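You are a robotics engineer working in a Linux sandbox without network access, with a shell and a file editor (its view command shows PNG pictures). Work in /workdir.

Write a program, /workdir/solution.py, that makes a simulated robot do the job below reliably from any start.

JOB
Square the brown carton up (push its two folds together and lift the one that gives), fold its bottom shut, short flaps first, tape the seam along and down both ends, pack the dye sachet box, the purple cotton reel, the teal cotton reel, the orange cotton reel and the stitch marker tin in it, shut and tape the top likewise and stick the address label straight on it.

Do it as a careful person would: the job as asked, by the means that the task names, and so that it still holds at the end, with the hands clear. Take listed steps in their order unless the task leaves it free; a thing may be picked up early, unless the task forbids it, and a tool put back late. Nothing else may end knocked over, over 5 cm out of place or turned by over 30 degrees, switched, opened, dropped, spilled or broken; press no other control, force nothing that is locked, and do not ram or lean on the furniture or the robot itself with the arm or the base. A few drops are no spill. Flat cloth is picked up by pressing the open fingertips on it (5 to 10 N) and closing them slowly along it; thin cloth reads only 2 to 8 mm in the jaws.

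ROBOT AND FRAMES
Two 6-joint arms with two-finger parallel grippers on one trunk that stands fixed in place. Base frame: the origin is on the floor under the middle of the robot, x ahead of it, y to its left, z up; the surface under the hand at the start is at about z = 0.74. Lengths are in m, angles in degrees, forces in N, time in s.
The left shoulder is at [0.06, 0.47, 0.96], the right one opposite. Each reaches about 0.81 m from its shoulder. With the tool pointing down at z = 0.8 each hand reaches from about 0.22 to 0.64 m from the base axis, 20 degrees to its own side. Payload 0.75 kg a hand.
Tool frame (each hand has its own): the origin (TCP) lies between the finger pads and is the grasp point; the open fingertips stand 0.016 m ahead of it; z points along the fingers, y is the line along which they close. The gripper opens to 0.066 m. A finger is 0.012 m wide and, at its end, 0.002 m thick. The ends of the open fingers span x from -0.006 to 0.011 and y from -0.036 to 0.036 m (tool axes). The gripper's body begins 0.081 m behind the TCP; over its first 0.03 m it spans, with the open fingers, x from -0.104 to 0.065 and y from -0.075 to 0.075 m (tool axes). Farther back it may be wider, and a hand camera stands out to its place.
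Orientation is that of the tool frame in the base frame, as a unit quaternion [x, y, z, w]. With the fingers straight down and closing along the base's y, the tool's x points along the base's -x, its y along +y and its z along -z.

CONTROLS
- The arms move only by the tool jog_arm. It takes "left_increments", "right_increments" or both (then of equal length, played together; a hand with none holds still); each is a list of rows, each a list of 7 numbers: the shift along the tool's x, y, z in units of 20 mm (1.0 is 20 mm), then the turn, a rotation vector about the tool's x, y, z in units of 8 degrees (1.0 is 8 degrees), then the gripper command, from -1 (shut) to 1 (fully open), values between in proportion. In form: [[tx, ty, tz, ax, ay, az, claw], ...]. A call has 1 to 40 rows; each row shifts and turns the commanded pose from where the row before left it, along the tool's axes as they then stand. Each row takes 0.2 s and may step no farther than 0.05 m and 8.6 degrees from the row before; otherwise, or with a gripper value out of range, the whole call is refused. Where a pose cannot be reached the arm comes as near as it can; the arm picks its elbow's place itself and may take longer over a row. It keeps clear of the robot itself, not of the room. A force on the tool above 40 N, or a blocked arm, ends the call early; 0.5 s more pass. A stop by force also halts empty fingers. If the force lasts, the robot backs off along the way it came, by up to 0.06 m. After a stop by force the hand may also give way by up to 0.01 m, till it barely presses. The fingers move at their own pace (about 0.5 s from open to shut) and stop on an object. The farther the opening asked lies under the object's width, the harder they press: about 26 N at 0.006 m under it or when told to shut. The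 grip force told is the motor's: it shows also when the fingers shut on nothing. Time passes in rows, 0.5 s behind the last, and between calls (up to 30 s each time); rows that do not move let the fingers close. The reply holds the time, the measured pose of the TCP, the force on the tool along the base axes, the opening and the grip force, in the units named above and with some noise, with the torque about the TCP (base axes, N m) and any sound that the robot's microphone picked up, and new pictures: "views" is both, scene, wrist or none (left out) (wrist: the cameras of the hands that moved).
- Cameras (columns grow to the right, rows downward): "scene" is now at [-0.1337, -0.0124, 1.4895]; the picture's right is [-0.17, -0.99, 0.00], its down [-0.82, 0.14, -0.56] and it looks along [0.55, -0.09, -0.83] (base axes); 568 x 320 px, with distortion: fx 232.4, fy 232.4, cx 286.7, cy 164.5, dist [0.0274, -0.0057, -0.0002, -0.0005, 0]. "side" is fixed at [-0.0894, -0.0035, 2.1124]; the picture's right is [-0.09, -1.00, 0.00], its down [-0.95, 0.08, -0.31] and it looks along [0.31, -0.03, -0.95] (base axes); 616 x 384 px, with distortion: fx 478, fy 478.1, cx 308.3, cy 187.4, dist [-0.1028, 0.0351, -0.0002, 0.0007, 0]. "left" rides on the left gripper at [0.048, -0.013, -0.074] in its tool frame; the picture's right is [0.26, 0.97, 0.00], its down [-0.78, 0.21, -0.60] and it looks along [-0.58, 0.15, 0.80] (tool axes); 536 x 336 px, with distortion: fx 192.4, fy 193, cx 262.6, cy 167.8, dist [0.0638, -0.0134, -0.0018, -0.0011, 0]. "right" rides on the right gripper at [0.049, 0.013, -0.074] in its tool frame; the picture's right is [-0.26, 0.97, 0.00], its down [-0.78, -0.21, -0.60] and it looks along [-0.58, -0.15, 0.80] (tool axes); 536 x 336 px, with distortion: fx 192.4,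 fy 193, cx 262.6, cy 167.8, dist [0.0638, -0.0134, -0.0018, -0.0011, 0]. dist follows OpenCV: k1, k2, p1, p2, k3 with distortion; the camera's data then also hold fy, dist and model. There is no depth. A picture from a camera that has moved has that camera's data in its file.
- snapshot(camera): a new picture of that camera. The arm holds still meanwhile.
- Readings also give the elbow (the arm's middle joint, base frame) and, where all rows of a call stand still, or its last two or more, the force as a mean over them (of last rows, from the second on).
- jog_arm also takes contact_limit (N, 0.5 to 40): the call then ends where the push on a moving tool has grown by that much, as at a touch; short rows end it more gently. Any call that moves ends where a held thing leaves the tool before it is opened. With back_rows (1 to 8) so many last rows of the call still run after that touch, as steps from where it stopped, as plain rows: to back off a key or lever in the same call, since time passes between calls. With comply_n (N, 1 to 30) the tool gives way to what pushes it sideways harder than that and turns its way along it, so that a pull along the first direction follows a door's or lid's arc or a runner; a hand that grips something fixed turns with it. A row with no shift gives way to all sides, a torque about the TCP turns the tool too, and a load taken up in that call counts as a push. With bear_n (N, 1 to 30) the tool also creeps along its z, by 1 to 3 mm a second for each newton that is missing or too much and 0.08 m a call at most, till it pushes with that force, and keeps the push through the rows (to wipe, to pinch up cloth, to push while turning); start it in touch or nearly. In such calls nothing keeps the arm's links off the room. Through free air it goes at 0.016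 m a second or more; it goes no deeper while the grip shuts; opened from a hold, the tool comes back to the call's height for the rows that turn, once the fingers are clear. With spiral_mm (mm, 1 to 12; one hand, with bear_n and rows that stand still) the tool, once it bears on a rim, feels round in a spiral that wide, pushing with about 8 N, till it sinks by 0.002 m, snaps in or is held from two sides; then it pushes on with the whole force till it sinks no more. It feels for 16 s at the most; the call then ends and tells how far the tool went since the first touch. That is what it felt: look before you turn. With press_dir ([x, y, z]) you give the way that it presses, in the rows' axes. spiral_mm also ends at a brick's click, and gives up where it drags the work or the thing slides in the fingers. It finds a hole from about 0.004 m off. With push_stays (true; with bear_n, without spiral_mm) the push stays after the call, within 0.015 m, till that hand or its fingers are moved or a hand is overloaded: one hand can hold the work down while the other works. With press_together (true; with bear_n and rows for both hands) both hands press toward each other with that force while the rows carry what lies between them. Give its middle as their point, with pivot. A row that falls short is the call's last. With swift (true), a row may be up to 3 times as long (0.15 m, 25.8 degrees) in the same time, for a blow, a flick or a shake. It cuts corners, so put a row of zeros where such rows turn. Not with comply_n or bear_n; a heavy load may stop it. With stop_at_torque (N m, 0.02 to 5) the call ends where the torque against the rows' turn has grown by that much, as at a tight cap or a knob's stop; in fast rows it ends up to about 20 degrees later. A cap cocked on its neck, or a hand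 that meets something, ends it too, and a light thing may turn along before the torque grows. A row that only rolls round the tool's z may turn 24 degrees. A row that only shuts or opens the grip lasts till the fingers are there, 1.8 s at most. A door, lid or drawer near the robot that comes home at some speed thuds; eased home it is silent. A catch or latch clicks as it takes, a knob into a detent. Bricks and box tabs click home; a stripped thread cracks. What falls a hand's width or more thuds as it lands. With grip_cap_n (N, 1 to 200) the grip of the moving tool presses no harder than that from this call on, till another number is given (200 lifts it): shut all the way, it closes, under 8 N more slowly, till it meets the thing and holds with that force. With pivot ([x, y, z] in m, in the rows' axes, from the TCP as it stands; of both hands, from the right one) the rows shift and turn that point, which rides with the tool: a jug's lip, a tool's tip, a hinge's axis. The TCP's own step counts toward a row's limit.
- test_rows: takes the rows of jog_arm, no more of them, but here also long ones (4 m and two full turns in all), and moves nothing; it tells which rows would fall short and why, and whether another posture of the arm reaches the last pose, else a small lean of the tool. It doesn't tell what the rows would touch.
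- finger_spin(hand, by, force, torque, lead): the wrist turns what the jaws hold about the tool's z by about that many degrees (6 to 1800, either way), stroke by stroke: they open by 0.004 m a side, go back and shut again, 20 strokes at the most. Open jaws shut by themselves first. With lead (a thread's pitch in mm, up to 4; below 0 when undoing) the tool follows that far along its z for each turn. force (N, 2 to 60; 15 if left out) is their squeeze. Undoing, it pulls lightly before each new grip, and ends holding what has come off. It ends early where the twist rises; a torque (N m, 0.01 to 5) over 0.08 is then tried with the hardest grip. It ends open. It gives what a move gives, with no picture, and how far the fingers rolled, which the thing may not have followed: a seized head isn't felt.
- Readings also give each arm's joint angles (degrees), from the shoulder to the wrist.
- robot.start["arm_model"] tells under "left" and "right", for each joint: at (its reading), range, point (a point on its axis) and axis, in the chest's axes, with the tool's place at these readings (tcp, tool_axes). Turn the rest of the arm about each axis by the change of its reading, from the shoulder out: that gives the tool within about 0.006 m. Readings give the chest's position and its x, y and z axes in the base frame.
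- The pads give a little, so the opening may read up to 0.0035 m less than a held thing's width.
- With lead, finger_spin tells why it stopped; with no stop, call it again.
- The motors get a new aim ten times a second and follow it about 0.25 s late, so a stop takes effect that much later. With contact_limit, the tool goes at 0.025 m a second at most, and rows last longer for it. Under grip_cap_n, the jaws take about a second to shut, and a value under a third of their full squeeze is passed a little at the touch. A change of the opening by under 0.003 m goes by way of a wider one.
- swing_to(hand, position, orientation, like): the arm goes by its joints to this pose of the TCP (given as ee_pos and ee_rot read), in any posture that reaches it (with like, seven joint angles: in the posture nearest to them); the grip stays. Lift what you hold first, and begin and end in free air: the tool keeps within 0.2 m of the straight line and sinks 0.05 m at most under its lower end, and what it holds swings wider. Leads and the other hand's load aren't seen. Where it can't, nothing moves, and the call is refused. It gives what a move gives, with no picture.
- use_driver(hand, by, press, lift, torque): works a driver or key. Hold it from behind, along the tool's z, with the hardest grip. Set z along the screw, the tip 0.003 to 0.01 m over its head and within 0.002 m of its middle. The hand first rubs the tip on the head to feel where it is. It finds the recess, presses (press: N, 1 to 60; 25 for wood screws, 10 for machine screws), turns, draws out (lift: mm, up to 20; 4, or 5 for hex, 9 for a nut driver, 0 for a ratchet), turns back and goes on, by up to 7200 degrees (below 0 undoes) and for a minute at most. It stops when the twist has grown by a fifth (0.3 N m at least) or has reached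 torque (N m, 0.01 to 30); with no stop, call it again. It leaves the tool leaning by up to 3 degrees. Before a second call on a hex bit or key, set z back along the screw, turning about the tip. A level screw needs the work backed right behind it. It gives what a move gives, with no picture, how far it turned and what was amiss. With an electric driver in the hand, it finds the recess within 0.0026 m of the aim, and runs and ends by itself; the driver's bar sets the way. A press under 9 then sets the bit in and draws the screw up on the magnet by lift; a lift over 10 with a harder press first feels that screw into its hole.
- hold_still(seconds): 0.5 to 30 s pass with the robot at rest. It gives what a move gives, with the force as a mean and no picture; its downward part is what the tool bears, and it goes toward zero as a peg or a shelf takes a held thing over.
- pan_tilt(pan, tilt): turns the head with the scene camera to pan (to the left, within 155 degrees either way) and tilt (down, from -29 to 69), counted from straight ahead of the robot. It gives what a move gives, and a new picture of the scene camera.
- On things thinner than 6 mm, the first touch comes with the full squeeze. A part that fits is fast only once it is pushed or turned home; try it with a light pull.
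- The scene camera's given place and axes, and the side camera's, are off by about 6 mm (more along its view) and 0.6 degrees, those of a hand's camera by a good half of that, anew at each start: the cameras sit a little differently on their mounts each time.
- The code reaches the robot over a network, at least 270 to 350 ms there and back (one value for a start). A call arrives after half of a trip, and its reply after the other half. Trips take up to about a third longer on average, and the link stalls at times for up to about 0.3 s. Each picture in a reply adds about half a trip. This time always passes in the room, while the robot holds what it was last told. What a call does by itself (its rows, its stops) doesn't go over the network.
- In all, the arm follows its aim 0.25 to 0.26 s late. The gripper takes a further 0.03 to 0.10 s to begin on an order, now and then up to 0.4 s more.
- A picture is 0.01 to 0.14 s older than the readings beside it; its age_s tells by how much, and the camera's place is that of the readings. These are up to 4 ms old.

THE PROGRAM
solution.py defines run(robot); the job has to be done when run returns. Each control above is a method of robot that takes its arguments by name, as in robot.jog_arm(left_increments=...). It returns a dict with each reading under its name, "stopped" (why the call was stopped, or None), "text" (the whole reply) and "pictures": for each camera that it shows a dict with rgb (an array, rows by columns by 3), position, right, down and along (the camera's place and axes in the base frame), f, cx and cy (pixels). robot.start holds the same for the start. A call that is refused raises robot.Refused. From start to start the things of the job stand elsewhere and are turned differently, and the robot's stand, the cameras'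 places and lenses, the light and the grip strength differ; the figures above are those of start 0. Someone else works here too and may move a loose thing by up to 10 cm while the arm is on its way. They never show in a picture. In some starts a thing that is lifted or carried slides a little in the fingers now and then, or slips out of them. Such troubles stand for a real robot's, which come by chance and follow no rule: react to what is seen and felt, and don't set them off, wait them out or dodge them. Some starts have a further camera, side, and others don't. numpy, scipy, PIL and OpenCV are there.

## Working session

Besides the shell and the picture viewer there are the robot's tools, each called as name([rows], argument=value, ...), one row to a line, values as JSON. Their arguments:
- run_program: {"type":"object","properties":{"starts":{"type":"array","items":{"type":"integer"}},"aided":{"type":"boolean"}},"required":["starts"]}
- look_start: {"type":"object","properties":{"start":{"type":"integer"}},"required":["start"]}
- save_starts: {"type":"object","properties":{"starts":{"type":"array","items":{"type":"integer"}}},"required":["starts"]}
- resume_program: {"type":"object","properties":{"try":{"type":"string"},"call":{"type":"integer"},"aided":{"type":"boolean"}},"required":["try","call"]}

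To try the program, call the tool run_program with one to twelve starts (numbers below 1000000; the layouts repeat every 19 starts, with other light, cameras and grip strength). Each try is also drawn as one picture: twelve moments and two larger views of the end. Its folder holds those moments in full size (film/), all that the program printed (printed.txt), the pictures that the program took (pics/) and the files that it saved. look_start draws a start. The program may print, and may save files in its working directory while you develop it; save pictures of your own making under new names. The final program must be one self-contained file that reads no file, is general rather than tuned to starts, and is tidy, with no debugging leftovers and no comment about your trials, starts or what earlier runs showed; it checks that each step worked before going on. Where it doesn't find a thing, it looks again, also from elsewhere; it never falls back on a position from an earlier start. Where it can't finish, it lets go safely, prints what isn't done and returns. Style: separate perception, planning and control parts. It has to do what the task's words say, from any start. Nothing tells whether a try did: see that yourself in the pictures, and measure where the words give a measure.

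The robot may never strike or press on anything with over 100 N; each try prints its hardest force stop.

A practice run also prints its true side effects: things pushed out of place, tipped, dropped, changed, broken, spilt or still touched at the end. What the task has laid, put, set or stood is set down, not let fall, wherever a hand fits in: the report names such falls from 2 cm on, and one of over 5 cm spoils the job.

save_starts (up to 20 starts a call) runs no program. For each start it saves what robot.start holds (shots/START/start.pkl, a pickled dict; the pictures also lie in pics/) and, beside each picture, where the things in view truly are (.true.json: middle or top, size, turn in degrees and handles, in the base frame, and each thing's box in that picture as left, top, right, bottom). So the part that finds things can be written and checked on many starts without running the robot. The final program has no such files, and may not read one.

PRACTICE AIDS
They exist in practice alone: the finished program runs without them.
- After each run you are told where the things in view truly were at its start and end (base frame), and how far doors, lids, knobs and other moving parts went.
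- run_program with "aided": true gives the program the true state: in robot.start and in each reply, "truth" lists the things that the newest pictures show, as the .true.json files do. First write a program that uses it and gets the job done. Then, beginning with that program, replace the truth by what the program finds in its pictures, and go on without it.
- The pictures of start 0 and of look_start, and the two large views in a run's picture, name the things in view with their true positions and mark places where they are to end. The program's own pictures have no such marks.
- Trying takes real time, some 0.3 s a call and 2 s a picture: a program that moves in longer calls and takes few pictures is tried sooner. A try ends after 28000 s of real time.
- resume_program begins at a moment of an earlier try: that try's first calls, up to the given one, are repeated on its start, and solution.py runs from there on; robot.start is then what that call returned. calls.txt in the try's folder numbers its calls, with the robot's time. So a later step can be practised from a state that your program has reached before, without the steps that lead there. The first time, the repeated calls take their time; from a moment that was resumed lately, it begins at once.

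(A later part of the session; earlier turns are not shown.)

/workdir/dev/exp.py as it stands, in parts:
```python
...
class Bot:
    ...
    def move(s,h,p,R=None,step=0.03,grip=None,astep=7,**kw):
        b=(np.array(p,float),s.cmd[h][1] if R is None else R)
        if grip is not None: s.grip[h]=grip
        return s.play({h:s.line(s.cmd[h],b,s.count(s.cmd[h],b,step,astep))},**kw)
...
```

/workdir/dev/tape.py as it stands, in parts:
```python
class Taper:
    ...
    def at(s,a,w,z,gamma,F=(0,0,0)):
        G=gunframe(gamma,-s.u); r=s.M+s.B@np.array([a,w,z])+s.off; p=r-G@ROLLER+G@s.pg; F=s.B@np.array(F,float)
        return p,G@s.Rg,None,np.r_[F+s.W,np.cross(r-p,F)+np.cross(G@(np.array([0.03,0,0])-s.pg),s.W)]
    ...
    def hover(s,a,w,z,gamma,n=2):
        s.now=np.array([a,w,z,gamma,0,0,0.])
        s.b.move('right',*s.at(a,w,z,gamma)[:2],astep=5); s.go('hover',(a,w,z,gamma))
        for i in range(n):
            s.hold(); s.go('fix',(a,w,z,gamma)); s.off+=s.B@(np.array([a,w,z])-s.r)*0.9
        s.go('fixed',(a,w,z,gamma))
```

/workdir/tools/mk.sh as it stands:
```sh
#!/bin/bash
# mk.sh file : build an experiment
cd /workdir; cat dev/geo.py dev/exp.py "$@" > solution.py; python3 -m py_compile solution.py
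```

View /workdir/view/a.png

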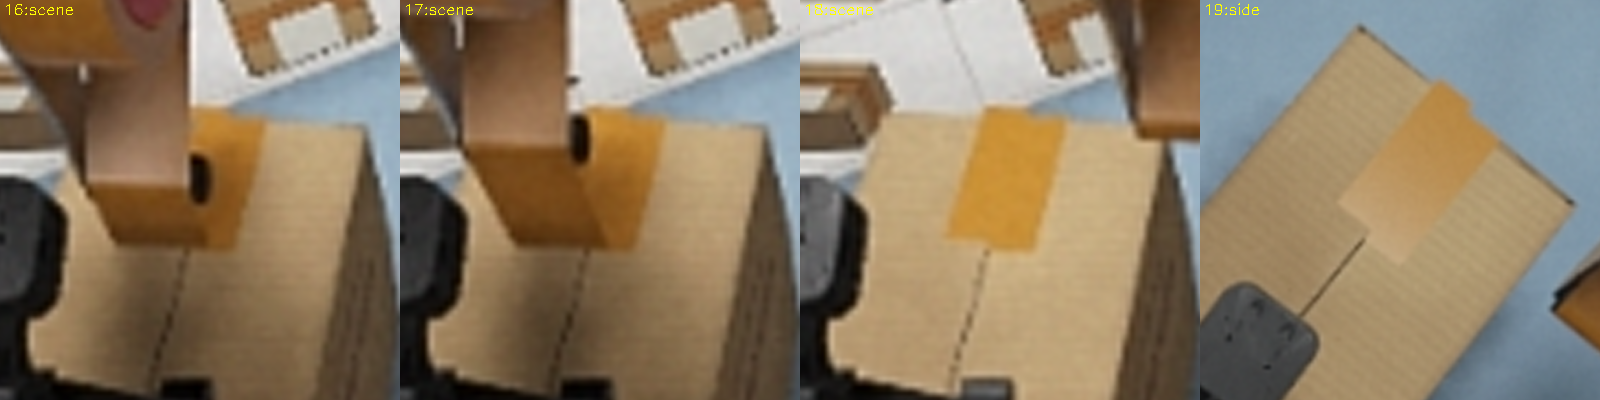

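```bash
cd /workdir
cat > dev/e18.py <<'E'
def go(b):
    T=Taper(b); r=0.014
    b.move('right',*T.at(0.16,-0.05,0.05,0)[:2],astep=5)
    T.hover(0.15,0.0,-0.04,0)
    T.go('touch',(0.127,0,-0.04,0,(-1.5,0,0)))
    T.go('press',(0.127,0,-0.04,0,(-4,0,0)))
    T.go('press',(0.127,0,-0.04,0,(-7,0,0)))
    for g in (-10,-20,-30): T.go('lean',(0.127,0,-0.04,g,(-4,0,0)),views='both')
    T.go('up',(0.127,0,-0.01,-30,(-4,0,0)),views='both')
E
tools/mk.sh dev/common.py dev/tape.py dev/e18.py
```

```text
(no output)
```

resume_program(try="034_start15", call=64, aided=true)

```text
start 15: the program ran to its end; ended at 177 s after 15 calls; force stops 0; side effects: yarn carton back bottom is still touched; yarn carton front bottom is still touched; yarn gun is still touched; picture: runs/036_start15/film.png
truly, at the start (base frame, m): brown carton middle [0.442, -0.045, 0.742], turned -90.0 degrees; dye sachet box middle [0.449, 0.183, 0.755], turned 10.0 degrees; brown carton inside top [0.397, -0.045, 0.818], turned -90.0 degrees; purple cotton reel middle [0.362, 0.306, 0.761], turned -159.0 degrees; teal cotton reel middle [0.337, 0.23, 0.761], turned -80.0 degrees; orange cotton reel middle [0.479, 0.308, 0.761], turned -128.0 degrees; stitch marker tin middle [0.38, 0.399, 0.753], turned 77.0 degrees; address label middle [0.562, 0.23, 0.815], turned -90.0 degrees; brown carton left bottom flap middle [0.357, -0.01, 0.748], turned to 0.0 degrees (shut 90.0, open 0.0); brown carton front bottom flap middle [0.353, -0.045, 0.742], turned to 0.0 degrees (shut 90.0, open 0.0); brown carton left wall middle [0.442, -0.01, 0.748], turned to 2.0 degrees (shut 90.0, open 0.0); brown carton back bottom flap middle [0.353, -0.195, 0.751], turned to 0.0 degrees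 (shut 90.0, open 0.0); brown carton left top flap middle [0.527, -0.01, 0.748], turned to 0.0 degrees (shut 90.0, open 0.0); brown carton back wall middle [0.442, -0.195, 0.751], turned to 178.0 degrees (shut 90.0, open 0.0); brown carton front top flap middle [0.531, -0.045, 0.742], turned to 0.0 degrees (shut 90.0, open 0.0); brown carton back top flap middle [0.531, -0.195, 0.751], turned to 0.0 degrees (shut 90.0, open 0.0)
truly, at the end (base frame, m): brown carton middle [0.319, -0.124, 0.866], turned -32.0 degrees; dye sachet box middle [0.448, 0.206, 0.755], turned 10.0 degrees; brown carton inside top [0.36, -0.058, 0.911], turned -32.0 degrees; purple cotton reel middle [0.362, 0.306, 0.761], turned -159.0 degrees; teal cotton reel middle [0.337, 0.23, 0.761], turned -80.0 degrees; orange cotton reel middle [0.479, 0.308, 0.761], turned -128.0 degrees; stitch marker tin middle [0.38, 0.399, 0.753], turned 77.0 degrees; address label middle [0.562, 0.23, 0.815], turned -90.0 degrees; brown carton left bottom flap middle [0.298, -0.022, 0.904], turned to 104.3 degrees (shut 90.0, open 0.0); brown carton left wall middle [0.268, -0.001, 0.866], turned to 87.3 degrees (shut 90.0, open 0.0); red tape gun middle [0.569, -0.179, 1.0], turned 158.0 degrees; brown carton front bottom flap middle [0.339, -0.091, 0.917], turned to 90.7 degrees (shut 90.0, open 0.0); brown carton back bottom flap middle [0.386, -0.029, 0.917], turned to 90.7 degrees (shut 90.0, open 0.0); brown carton back wall middle [0.406, 0.003, 0.866], turned to 92.7 degrees (shut 90.0, open 0.0); brown carton left top flap middle [0.268, -0.001, 0.781], turned to 0.0 degrees (shut 90.0, open 0.0); brown carton right bottom flap middle [0.427, -0.099, 0.904], turned to 104.4 degrees (shut 90.0,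 open 0.0)
truly, parts that move: brown carton left bottom flap turns from 90 (shut) to 0 (open) degrees: 0 at the start, 0 to 104.3 on the way, 104.3 at the end; brown carton front bottom flap turns from 90 (shut) to 0 (open) degrees: 0 at the start, 0 to 90.7 on the way, 90.7 at the end; brown carton left wall turns from 90 (shut) to 0 (open) degrees: 2 at the start, 2 to 87.3 on the way, 87.3 at the end; brown carton back bottom flap turns from 90 (shut) to 0 (open) degrees: 0 at the start, 0 to 90.7 on the way, 90.7 at the end; brown carton left top flap turns from 90 (shut) to 0 (open) degrees: 0 at the start, 0 to 0 on the way, 0 at the end; brown carton back wall turns from 90 (shut) to 0 (open) degrees: 178 at the start, 92.7 to 178 on the way, 92.7 at the end; brown carton front top flap turns from 90 (shut) to 0 (open) degrees: 0 at the start, 0 to 0 on the way, 0 at the end; brown carton back top flap turns from 90 (shut) to 0 (open) degrees: 0 at the start, 0 to 0 on the way, 0 at the end
```

```bash
cd /workdir && python3 tools/last.py - 1 30 scene,side | grep -E ">>|THING|STOP|UNR|reach" | cut -c1-200
```

```text
    >> hover roller [142.5  -2.8 -51.2] gamma -0.4 g [-0.1  1. ] []
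    >> fix roller [149.4  -2.4 -50.5] gamma -0.1 g [-3.1  0.9] []
    >> fix roller [147.9  -8.1 -41.5] gamma -1.0 g [3.9 1.9] []
    >> fixed roller [148.6  -1.3 -39.5] gamma -1.0 g [3.6 1.9] []
    >> touch roller [132.8  -5.7 -48.6] gamma -0.5 g [6.8 3. ] []
    >> press roller [132.7  -0.1 -51.3] gamma 1.3 g [1.4 3. ] []
    >> press roller [132.1  -6.3 -51.4] gamma 2.0 g [7.3 4. ] []
    >> lean roller [134.5  -3.2 -43. ] gamma -7.0 g [5.1 3.2] ['heard: rip']
    >> lean roller [134.1  -9.2 -44.7] gamma -17.6 g [8.8 2. ] []
    >> lean roller [134.8  -7.7 -48. ] gamma -27.0 g [7.8 1. ] []
    >> up roller [135.9 -11.8 -19. ] gamma -27.3 g [9.6 1.1] []
```

```bash
cd /workdir && ls -la . dev tools | head -100
```

```text
.:
total 64
drwxr-xr-x 10 agent agent  4096 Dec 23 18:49 .
drwxr-xr-x 22 root  root   4096 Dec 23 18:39 ..
drwxr-xr-x  2 agent agent  4096 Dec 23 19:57 __pycache__
drwxr-xr-x  2 agent agent  4096 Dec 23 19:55 dev
drwxr-xr-x  2 agent agent  4096 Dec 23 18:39 pics
drwxr-xr-x 38 agent agent  4096 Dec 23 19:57 runs
drwxr-xr-x 21 agent agent  4096 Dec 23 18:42 shots
-rw-r--r--  1 agent agent 14870 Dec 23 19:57 solution.py
drwxr-xr-x  3 agent agent  4096 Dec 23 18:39 start0
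drwxr-xr-x  2 agent agent  4096 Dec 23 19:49 tools
drwxr-xr-x  2 agent agent  4096 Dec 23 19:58 view

dev:
total 104
drwxr-xr-x  2 agent agent 4096 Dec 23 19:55 .
drwxr-xr-x 10 agent agent 4096 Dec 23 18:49 ..
-rw-r--r--  1 agent agent 1342 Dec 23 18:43 base0.py
-rw-r--r--  1 agent agent 3754 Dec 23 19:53 common.py
-rw-r--r--  1 agent agent  957 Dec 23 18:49 e1.py
-rw-r--r--  1 agent agent 1804 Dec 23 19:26 e10.py
-rw-r--r--  1 agent agent 1080 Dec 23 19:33 e11.py
-rw-r--r--  1 agent agent 1788 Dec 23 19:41 e12.py
-rw-r--r--  1 agent agent 1151 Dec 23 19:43 e13.py
-rw-r--r--  1 agent agent  974 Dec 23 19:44 e14.py
-rw-r--r--  1 agent agent  254 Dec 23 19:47 e15.py
-rw-r--r--  1 agent agent 1229 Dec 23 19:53 e16.py
-rw-r--r--  1 agent agent  284 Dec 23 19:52 e17.py
-rw-r--r--  1 agent agent  397 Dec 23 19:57 e18.py
-rw-r--r--  1 agent agent  985 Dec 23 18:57 e2.py
-rw-r--r--  1 agent agent 2117 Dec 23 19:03 e3.py
-rw-r--r--  1 agent agent 1667 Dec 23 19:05 e4.py
-rw-r--r--  1 agent agent  657 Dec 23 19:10 e5.py
-rw-r--r--  1 agent agent  752 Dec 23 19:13 e6.py
-rw-r--r--  1 agent agent 1115 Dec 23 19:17 e7.py
-rw-r--r--  1 agent agent 1717 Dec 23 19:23 e8.py
-rw-r--r--  1 agent agent  868 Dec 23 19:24 e9.py
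-rw-r--r--  1 agent agent 5605 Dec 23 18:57 exp.py
-rw-r--r--  1 agent agent 3300 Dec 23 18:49 geo.py
-rw-r--r--  1 agent agent 1814 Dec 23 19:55 tape.py

tools:
total 56
drwxr-xr-x  2 agent agent 4096 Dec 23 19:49 .
drwxr-xr-x 10 agent agent 4096 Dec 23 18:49 ..
-rw-r--r--  1 agent agent 1033 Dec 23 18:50 an1.py
-rw-r--r--  1 agent agent 1347 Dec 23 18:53 an2.py
-rw-r--r--  1 agent agent  443 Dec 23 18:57 an3.py
-rw-r--r--  1 agent agent 1132 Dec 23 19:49 an4.py
-rw-r--r--  1 agent agent 1742 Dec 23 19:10 last.py
-rw-r--r--  1 agent agent 1247 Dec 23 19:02 lay.py
-rwxr-xr-x  1 agent agent  140 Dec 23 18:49 mk.sh
-rw-r--r--  1 agent agent  578 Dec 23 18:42 mont.py
-rw-r--r--  1 agent agent  993 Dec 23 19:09 ortho.py
-rw-r--r--  1 agent agent  918 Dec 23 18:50 ov.py
-rw-r--r--  1 agent agent  282 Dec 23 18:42 up.py
-rw-r--r--  1 agent agent  854 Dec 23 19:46 zoom.py
```

```bash
cd /workdir && cat dev/geo.py dev/exp.py dev/common.py dev/tape.py dev/e18.py tools/mk.sh tools/last.py tools/zoom.py
```

```text
import numpy as np, json, pickle, time
import cv2
from scipy.spatial.transform import Rotation as Rot, Slerp
np.set_printoptions(precision=4,suppress=True,linewidth=200)
X,Y,Z=np.eye(3)
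def unit(v):
    v=np.asarray(v,float); return v/np.linalg.norm(v)
def rot(axis,deg):
    return Rot.from_rotvec(unit(axis)*np.radians(deg)).as_matrix()
def rotvec(R):
    return np.degrees(Rot.from_matrix(R).as_rotvec())
def frame(z,x=None,y=None):
    z=unit(z)
    if x is None: x=np.cross(y,z)
    x=np.asarray(x,float); x=unit(x-z*(x@z)); return np.c_[x,np.cross(z,x),z]
DOWN=frame(-Z,-X)
SHOULDER={'left':np.array([0.06,0.47,0.96]),'right':np.array([0.06,-0.47,0.96])}
SIGN={'left':-1.0,'right':1.0}
UPPER,FORE,HAND=np.hypot(0.3,0.06),0.3,0.2
KINK=np.degrees(np.arctan2(0.06,0.3))
QLO=np.array([-175,-104,2,-175,-105,-175.]);QHI=np.array([175,70,178,175,126,175.])
TOOL0=np.c_[-Z,Y,X]
def chain(h,q):
    s=SIGN[h]
    R1=rot(Z,s*q[0]); p0=SHOULDER[h]
    el=p0+R1@rot(Y,q[1]+KINK)@Z*UPPER
    R3=R1@rot(Y,q[1]+q[2]-90); w=el+R3@X*FORE
    R4=R3@rot(X,s*q[3]); R5=R4@rot(Y,q[4]); R6=R5@rot(X,s*q[5])
    axes=np.array([s*Z,R1@Y,R1@Y,s*R3@X,R4@Y,s*R5@X]); pts=np.array([p0,p0,el,w,w,w])
    return w+R6@X*HAND,R6@TOOL0,axes,pts
def fk(h,q): return chain(h,q)[:2]
def jac(h,q):
    p,R,a,o=chain(h,q); return np.r_[np.cross(a,p-o).T,a.T]
def ik_all(h,p,R):
    s=SIGN[h]; w=p-R[:,2]*HAND-SHOULDER[h]
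    d=np.linalg.norm(w); r=np.hypot(w[0],w[1])
    c=(UPPER**2+d*d-FORE**2)/(2*UPPER*d); c2=(UPPER**2+FORE**2-d*d)/(2*UPPER*FORE)
    if abs(c)>1 or abs(c2)>1: return []
    q1=s*np.degrees(np.arctan2(w[1],w[0]))
    q2=np.degrees(np.arctan2(r,w[2])-np.arccos(c))-KINK
    q3=180-np.degrees(np.arccos(c2))+KINK
    M=(rot(Z,s*q1)@rot(Y,q2+q3-90)).T@R@TOOL0.T
    b=np.degrees(np.arccos(np.clip(M[0,0],-1,1)))
    a=np.degrees(np.arctan2(M[1,0],-M[2,0])); g=np.degrees(np.arctan2(M[0,1],M[0,2]))
    wrap=lambda t:(t+180)%360-180
    return [np.array([q1,q2,q3,s*a,b,s*g]),np.array([q1,q2,q3,wrap(s*a+180),-b,wrap(s*g+180)])]
def ik(h,p,R,near=None):
    sols=[q for q in ik_all(h,p,R) if np.all(q>=QLO) and np.all(q<=QHI)]
    if not sols: return None
    if near is None: return min(sols,key=lambda q:abs(q[3]))
    return min(sols,key=lambda q:np.abs(q-near).sum())
def q6(a): return np.array(a,float)[[0,1,3,4,5,6]]
class Cam:
    def __init__(s,pic):
        s.pos=np.array(pic['position'],float)
        u,_,vt=np.linalg.svd(np.c_[pic['right'],pic['down'],pic['along']]); s.R=u@vt
        s.K=np.array([[pic['f'],0,pic['cx']],[0,pic.get('fy',pic['f']),pic['cy']],[0,0,1.]])
        s.dist=np.array(pic.get('dist',np.zeros(5)),float); s.rgb=pic.get('rgb')
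    def project(s,P):
        P=np.asarray(P,float); c=(P-s.pos)@s.R; z=np.maximum(c[...,2],1e-3)
        x,y=c[...,0]/z,c[...,1]/z; r2=np.minimum(x*x+y*y,3.5); k1,k2,p1,p2,k3=s.dist
        f=1+r2*(k1+r2*(k2+r2*k3))
        xd=x*f+2*p1*x*y+p2*(r2+2*x*x); yd=y*f+p1*(r2+2*y*y)+2*p2*x*y
        return np.stack([s.K[0,0]*xd+s.K[0,2],s.K[1,1]*yd+s.K[1,2]],-1)
    def rays(s,uv):
        uv=np.asarray(uv,float).reshape(-1,1,2)
        n=cv2.undistortPointsIter(uv,s.K,s.dist,None,None,(3,30,1e-8)).reshape(-1,2)
        return np.c_[n,np.ones(len(n))]@s.R.T
    def on_plane(s,uv,z):
        d=s.rays(uv); return s.pos+d*((z-s.pos[2])/d[:,2])[:,None]
SOFT=np.array([.74,.2,.2,.7,.3,4.])
LAG=np.array([.15,.5,.5,.25,.25,.25])
class Bot:
    def __init__(s,robot):
        s.r=robot; s.last=robot.start; s.log=[]
        s.grip={h:2*s.last[h+'_opening']/0.066-1 if s.last[h+'_grasp_force']<3 else -1.0 for h in('left','right')}
        s.grip={h:float(np.clip(g,-1,1)) for h,g in s.grip.items()}
        s.cmd={h:s.pose(h) for h in('left','right')}
        s.sent=dict(s.cmd); s.force={h:np.zeros(3) for h in s.cmd}; s.lead={h:np.zeros(6) for h in s.cmd}; s.qd={h:s.q(h) for h in s.cmd}
        s.rec('start',{})
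    def rec(s,name,kw):
        r={k:v for k,v in s.last.items() if k not in('pictures',)}
        s.log.append(dict(name=name,kw=kw,r=r,cmd={h:(c[0].copy(),c[1].copy()) for h,c in s.cmd.items()},pics=s.last.get('pictures')))
    def save(s): pickle.dump(s.log,open('log.pkl','wb'))
    def pose(s,h):
        return np.array(s.last[h+'_ee_pos']),Rot.from_quat(s.last[h+'_ee_rot']).as_matrix()
    def q(s,h): return q6(s.last[h+'_joint angles'])
    def rows(s,h,poses):
        p0,R0=s.sent[h]; out=[]
        for w in poses:
            p,R=np.array(w[0],float),w[1]; s.cmd[h]=(p,R)
            q=ik(h,p,R,s.qd[h])
            if q is not None:
                s.lead[h]=np.clip(s.lead[h]+2*(q-s.qd[h]),-LAG,LAG); s.qd[h]=q
                F=np.zeros(6); f=w[3] if len(w)>3 else s.force[h]; F[:len(f)]=f
                p,R=fk(h,q+s.lead[h]+SOFT*(jac(h,q).T@F))
            if len(w)>2 and w[2] is not None: s.grip[h]=w[2]
            out.append([float(v) for v in list(R0.T@(p-p0)/0.02)+list(rotvec(R0.T@R)/8)+[s.grip[h]]]); p0,R0=p,R
        s.sent[h]=(p0,R0); return out
    def play(s,paths,tag='',**kw):
        n=max(len(v) for v in paths.values())
        paths={h:list(v)+[v[-1]]*(n-len(v)) for h,v in paths.items()}
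        for h,v in paths.items():
            bad=[i for i,w in enumerate(v) if ik(h,np.array(w[0],float),w[1]) is None]
            if bad: print('UNREACHABLE',h,bad,v[bad[0]][0])
        for i in range(0,n,40):
            k=dict(kw)
            if i+40<n: k.pop('views',None)
            a={h+'_increments':s.rows(h,v[i:i+40]) for h,v in paths.items()}
            s.last=s.r.jog_arm(**a,**k); s.rec('jog',dict(a,**k))
            if s.last['stopped']: break
        for h in paths: s.report(h,tag)
        if s.last['stopped']:
            print('  STOP',s.last['stopped'])
            for h in paths: s.cmd[h]=s.sent[h]=s.pose(h); s.lead[h]*=0; s.qd[h]=s.q(h)
        for l in s.last['text'].split('\n'):
            if not any(l.startswith(k) for k in('time_s','left_','right_','chest','head','left joints','right joints','stopped','stops so')): print('  TEXT',l[:300])
        return s.last
    def report(s,h,tag=''):
        p,R=s.cmd[h]; q,Q=s.pose(h)
        print(f"{len(s.log)-1} {tag} t={s.last['time_s']} {h[0]} at {q} e {np.round((q-p)*1000,1)} r {np.round(rotvec(Q@R.T),1)} F {s.last[h+'_wrist_force']}"+(f" o {s.last[h+'_opening']} g {s.last[h+'_grasp_force']}" if s.grip[h]<1 else ''))
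    def line(s,a,b,n):
        rv=rotvec(a[1].T@b[1])
        return [(a[0]+(np.array(b[0])-a[0])*t,a[1]@Rot.from_rotvec(np.radians(rv)*t).as_matrix()) for t in np.arange(1,n+1)/n]
    def count(s,a,b,step,astep=7):
        return int(max(1,np.ceil(np.linalg.norm(np.array(b[0])-a[0])/step),np.ceil(np.linalg.norm(rotvec(a[1].T@b[1]))/astep)))
    def move(s,h,p,R=None,step=0.03,grip=None,astep=7,**kw):
        b=(np.array(p,float),s.cmd[h][1] if R is None else R)
        if grip is not None: s.grip[h]=grip
        return s.play({h:s.line(s.cmd[h],b,s.count(s.cmd[h],b,step,astep))},**kw)
    def via(s,h,pts,step=0.03,astep=7,**kw):
        a=s.cmd[h]; path=[]
        for b in pts:
            b=(np.array(b[0],float),b[1]); path+=s.line(a,b,s.count(a,b,step,astep)); a=b
        return s.play({h:path},**kw)
    def move2(s,l,r,step=0.03,**kw):
        g={'left':(np.array(l[0],float),l[1]),'right':(np.array(r[0],float),r[1])}
        n=max(s.count(s.cmd[h],g[h],step) for h in g)
        return s.play({h:s.line(s.cmd[h],g[h],n) for h in g},**kw)
    def push(s,n=4,**kw):
        F={h:np.array(kw.pop(h),float) for h in('left','right') if h in kw}
        paths={h:[(*s.cmd[h],None,s.force[h]+(F[h]-s.force[h])*t) for t in np.arange(1,n+1)/n] for h in F}
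        s.force.update(F); return s.play(paths,**kw)
    def jaw(s,h,g,n=3,**kw):
        s.grip[h]=g; return s.play({h:[s.cmd[h]]*n},**kw)
    def swing(s,h,p,R,**kw):
        s.last=s.r.swing_to(hand=h,position=[float(v) for v in p],orientation=[float(v) for v in Rot.from_matrix(R).as_quat()],**kw)
        s.cmd[h]=s.sent[h]=(np.array(p,float),R); s.lead[h]*=0; s.qd[h]=s.q(h); s.rec('swing',dict(hand=h)); s.report(h,'swing')
    def snap(s,c):
        r=s.r.snapshot(camera=c); s.last=dict(s.last,**r); s.rec('snap',{}); return r
    def head(s,pan,tilt):
        s.last=s.r.pan_tilt(pan=pan,tilt=tilt); s.rec('head',{})
    def truth(s):
        return {t['name']:t for t in s.last.get('truth',[])}
    def carton(s,tag=''):
        T=s.truth(); o=[]
        for n,t in T.items():
            if n.startswith('brown carton ') and 'now' in t: o.append(n[13:].replace(' flap','').replace('bottom','B').replace('top','T')+'=%.0f'%t['now'])
        c=T.get('brown carton'); i=T.get('brown carton inside')
        print('   ',tag,'CARTON',c and (c['centre'],c['yaw'],c['tilt']),i and i['top'],' | '.join(sorted(o)))
_LOG=open("log.txt","w")
def print(*a):
    _LOG.write(" ".join(str(x) for x in a)+"\n"); _LOG.flush()
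def tcp(tip,R): return np.array(tip,float)-R[:,2]*0.016
def run(robot):
    b=Bot(robot)
    try: go(b)
    finally: b.save()
def folds(b):
    T=b.truth(); i=T['brown carton inside']; a=np.radians(i['yaw'])
    u=np.array([np.cos(a),np.sin(a),0]); v=np.array([-u[1],u[0],0])
    p=np.array(T['brown carton']['centre']) if 'brown carton' in T else np.array(i['top'])+0.045*v
    p[2]=0.74
    return p-0.11*u,p+0.26*u,u,v
def ang(b):
    T=b.truth()
    for n in('left','right'):
        if f'brown carton {n} wall' in T: return T[f'brown carton {n} wall']['now']
    return 180-T['brown carton back wall']['now'] if 'brown carton back wall' in T else -1
def show(b,tag):
    T=b.truth(); print('   ',tag,'ang',ang(b),[(n[13:],T[n]['centre'],T[n].get('tilt')) for n in('brown carton','brown carton left wall','brown carton back wall') if n in T])
def gun(b,tag=''):
    T=b.truth(); g=T.get('red tape gun'); print('   ',tag,'GUN',g and [g.get(k) for k in('centre','yaw','tilt','handles')]); return g
def others(b):
    for n,t in b.truth().items():
        if not any(k in n for k in('carton','reel','tin','dye','gun','feeder','leaflet','address')): print('    THING',t)
def gunframe(gamma,travel):
    t=unit(travel); g=np.cross(-Z,-t); e=-Z*np.cos(np.radians(gamma))-t*np.sin(np.radians(gamma)); return np.c_[e,np.cross(g,e),g]
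ROLLER=np.array([0.139,-0.048,0])
def truegun(b):
    from scipy.optimize import least_squares
    g=b.truth().get('red tape gun')
    if not g: return None
    d=np.array(g['handles'][0])-g['centre']
    def res(x,G0):
        G=Rot.from_rotvec(x).as_matrix()@G0
        return np.r_[(G@[-0.0934,-0.017,0]-d)*1000,np.degrees(np.arccos(np.clip(G[2,2],-1,1)))-g['tilt'],((np.degrees(np.arctan2(G[1,0],G[0,0]))-g['yaw']+180)%360-180)*np.hypot(G[0,0],G[1,0])*0.5]
    G0=b.pose('right')[1]@b.Rg.T
    x=least_squares(res,np.zeros(3),args=(G0,)).x
    return np.array(g['centre']),Rot.from_rotvec(x).as_matrix()@G0
def diag(t): return np.sqrt(0.22**2+0.15**2+2*0.22*0.15*np.cos(np.radians(t)))
def corner(P,R): return np.array(P,float)-R@np.array([-0.006,0,0.016]),R
def glide(b,goals,n,**kw):
    paths={}
    for h,(p,R,F) in goals.items():
        F0=b.force[h]; F=np.array(F,float)
        paths[h]=[(*w,None,F0+(F-F0)*(i+1)/n) for i,w in enumerate(b.line(b.cmd[h],(p,R),n))]; b.force[h]=F
    return b.play(paths,**kw)
def tip(P,R): return np.array(P,float)-R[:,2]*0.016,R
def sync(b,hands=('left','right')):
    for h in hands: b.swing(h,*b.pose(h))
def sd(a): return np.sin(np.radians(a))
def cd(a): return np.cos(np.radians(a))
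CAMP={'left':np.array([0.048,-0.013,-0.074]),'right':np.array([0.049,0.013,-0.074])}
def look(b,h,eye,target):
    along=unit([-0.58,0.15*(1 if h=='left' else -1),0.8]); d=unit(np.array(target)-eye); best=None
    R0=Rot.align_vectors([d],[along])[0].as_matrix()
    for a in range(0,360,15):
        R=rot(d,a)@R0; p=eye-R@CAMP[h]; q=ik(h,p,R)
        if q is None: continue
        cost=np.abs(q-b.q(h)).sum()*0.002-(p[2]-eye[2])*10
        if best is None or cost<best[0]: best=(cost,p,R)
    if best is None: print('NO LOOK'); return
    b.swing(h,best[1],best[2]); b.snap(h); others(b)
def putgun(b):
    G=rot(Z,10); c=np.array([0.471,-0.456,0.769])
    Rg=frame([sd(45),0,-cd(45)],[-1,0,-1]); p,R=c+G@np.array([-0.055,-0.017,-0.008]),G@Rg
    b.via('right',[(p+Z*0.3,R),(p+Z*0.06,R)],astep=7); b.move('right',p+Z*0.01,R,step=0.01); b.jaw('right',1); b.move('right',p+Z*0.25)
def jmove(b,h,p,R,near=None,deg=5,**kw):
    q0=ik(h,*b.cmd[h],b.q(h)); q1=ik(h,p,R,near if near is not None else q0)
    n=int(np.ceil(np.abs(q1-q0).max()/deg))+1
    while True:
        P=[fk(h,q0+(q1-q0)*t) for t in np.arange(0,n+1)/n]
        if max(np.linalg.norm(rotvec(a[1].T@c[1])) for a,c in zip(P,P[1:]))<7 and max(np.linalg.norm(a[0]-c[0]) for a,c in zip(P,P[1:]))<0.035: break
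        n+=2
    return b.play({h:P[1:]},**kw)
class Taper:
    def __init__(s,b,M=(0.360,-0.058,0.9185),yaw=-32):
        s.b=b; s.M=np.array(M); s.u=rot(Z,yaw)@X; s.v=np.cross(Z,s.u); s.B=np.c_[s.u,s.v,Z]
        b.grip['right']=-1; sync(b,('right',)); b.Rg=frame([sd(45),0,-cd(45)],[1,0,1e-3]); b.snap('right'); s.W=Z*4.5; b.force['right']=s.W
        s.off=np.zeros(3); s.dG=np.eye(3); s.hold()
    def hold(s):
        b=s.b; c,G=truegun(b); p,R=b.pose('right'); s.Rg=G.T@R; s.pg=G.T@(p-c)
    def at(s,a,w,z,gamma,F=(0,0,0)):
        G=gunframe(gamma,-s.u); r=s.M+s.B@np.array([a,w,z])+s.off; p=r-G@ROLLER+G@s.pg; F=s.B@np.array(F,float)
        return p,G@s.Rg,None,np.r_[F+s.W,np.cross(r-p,F)+np.cross(G@(np.array([0.03,0,0])-s.pg),s.W)]
    def state(s,tag):
        t=truegun(s.b); r=s.B.T@(t[0]+t[1]@ROLLER-s.M); s.r=r
        print('    >>',tag,'roller',np.round(r*1000,1),'gamma %.1f'%np.degrees(np.arctan2(t[1][:,0]@s.u,-t[1][2,0])),'g',np.round(np.degrees(s.B.T@t[1][:,2])[[0,2]],1),[l for l in s.b.last['text'].split('\n') if 'heard' in l]); others(s.b)
    def go(s,tag,*pts,step=0.005,views='wrist'):
        path=[]
        for w in pts:
            w=np.r_[w[:4],w[4] if len(w)>4 else (0,0,0)].astype(float); a=s.now
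            n=int(max(1,np.ceil(np.linalg.norm((w-a)[:3])/step),np.ceil(abs(w[3]-a[3])/3),np.ceil(np.abs(w-a)[4:].max()/1.5)))
            for t in np.arange(1,n+1)/n:
                x=a+(w-a)*t; path.append(s.at(*x[:4],x[4:]))
            s.now=w
        s.b.play({'right':path},views=views); s.state(tag)
    def hover(s,a,w,z,gamma,n=2):
        s.now=np.array([a,w,z,gamma,0,0,0.])
        s.b.move('right',*s.at(a,w,z,gamma)[:2],astep=5); s.go('hover',(a,w,z,gamma))
        for i in range(n):
            s.hold(); s.go('fix',(a,w,z,gamma)); s.off+=s.B@(np.array([a,w,z])-s.r)*0.9
        s.go('fixed',(a,w,z,gamma))
def go(b):
    T=Taper(b); r=0.014
    b.move('right',*T.at(0.16,-0.05,0.05,0)[:2],astep=5)
    T.hover(0.15,0.0,-0.04,0)
    T.go('touch',(0.127,0,-0.04,0,(-1.5,0,0)))
    T.go('press',(0.127,0,-0.04,0,(-4,0,0)))
    T.go('press',(0.127,0,-0.04,0,(-7,0,0)))
    for g in (-10,-20,-30): T.go('lean',(0.127,0,-0.04,g,(-4,0,0)),views='both')
    T.go('up',(0.127,0,-0.01,-30,(-4,0,0)),views='both')
#!/bin/bash
# mk.sh file : build an experiment
cd /workdir; cat dev/geo.py dev/exp.py "$@" > solution.py; python3 -m py_compile solution.py
# last.py [run] [first] : print log and make a montage of the pictures of a run
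import sys,glob,os,pickle,numpy as np,cv2
runs=sorted(glob.glob('/workdir/runs/*'))
a=sys.argv[1:]
run=runs[-1] if not a or a[0]=='-' else glob.glob('/workdir/runs/'+a[0]+'*')[0]
first=int(a[1]) if len(a)>1 else 1
last=int(a[2]) if len(a)>2 else 10000
print(run); os.system("rm -f /workdir/view/a.png")
on=False
for l in open(run+'/log.txt'):
    w=l.split(' ')[0]
    if w.isdigit(): on=first<=int(w)<=last
    if (on or first<=1) and 'stops so far' not in l: print(l.rstrip()[:230])
L=pickle.load(open(run+'/log.pkl','rb'))
ims=[]
def crop(p):
    im=p['rgb']
    return im
exec(open('/workdir/dev/geo.py').read())
cams=a[3].split(',') if len(a)>3 else ['scene','side','left','right']
for i,e in enumerate(L):
    if i<first or i>last or not e['pics']: continue
    for c,p in e['pics'].items():
        if c not in cams: continue
        im=p['rgb']
        if c in('scene','side'):
            C=Cam(p); u=C.project([0.38,-0.2,0.85]); s=C.K[0,0]/np.linalg.norm(C.pos-[0.38,-0.2,0.85])*0.36
            M=np.array([[240/s,0,240-u[0]*240/s],[0,240/s,170-u[1]*240/s]]); im=cv2.warpAffine(im,M,(480,340),flags=cv2.INTER_CUBIC)
        else: im=cv2.resize(im,(480,340),interpolation=cv2.INTER_AREA)
        im=im.copy(); cv2.putText(im,f'{i} {c}',(3,14),0,0.5,(255,255,0),1); ims.append(im)
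if len(ims)>12: ims=[ims[i] for i in np.linspace(0,len(ims)-1,12).round().astype(int)]
if ims:
    n=4 if len(ims)>6 else 3
    while len(ims)%n: ims.append(ims[0]*0)
    cv2.imwrite('/workdir/view/a.png',cv2.resize(np.vstack([np.hstack(ims[i:i+n]) for i in range(0,len(ims),n)]),None,fx=0.75 if n==4 else 1,fy=0.75 if n==4 else 1,interpolation=cv2.INTER_AREA)[...,::-1])
# zoom.py run half_m x y z idx:cam ... -> view/a.png crops round a world point
import sys,glob,pickle,numpy as np,cv2
exec(open('/workdir/dev/geo.py').read())
a=sys.argv[1:]
run=sorted(glob.glob('/workdir/runs/*'))[-1] if a[0]=='-' else glob.glob('/workdir/runs/'+a[0]+'*')[0]
L=pickle.load(open(run+'/log.pkl','rb')); half=float(a[1]); P=np.array(a[2:5],float); ims=[]
for w in a[5:]:
    i,c=w.split(':'); p=L[int(i)]['pics'][c]; C=Cam(p); u=C.project(P); s=min(200,C.K[0,0]/np.linalg.norm(C.pos-P)*half); k=200/s
    im=cv2.warpAffine(p['rgb'],np.array([[k,0,200-u[0]*k],[0,k,200-u[1]*k]]),(400,400),flags=cv2.INTER_CUBIC); cv2.putText(im,w,(3,14),0,0.5,(255,255,0),1); ims.append(im)
n=min(4,len(ims))
while len(ims)%n: ims.append(ims[0]*0)
cv2.imwrite('/workdir/view/a.png',np.vstack([np.hstack(ims[i:i+n]) for i in range(0,len(ims),n)])[...,::-1])
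```

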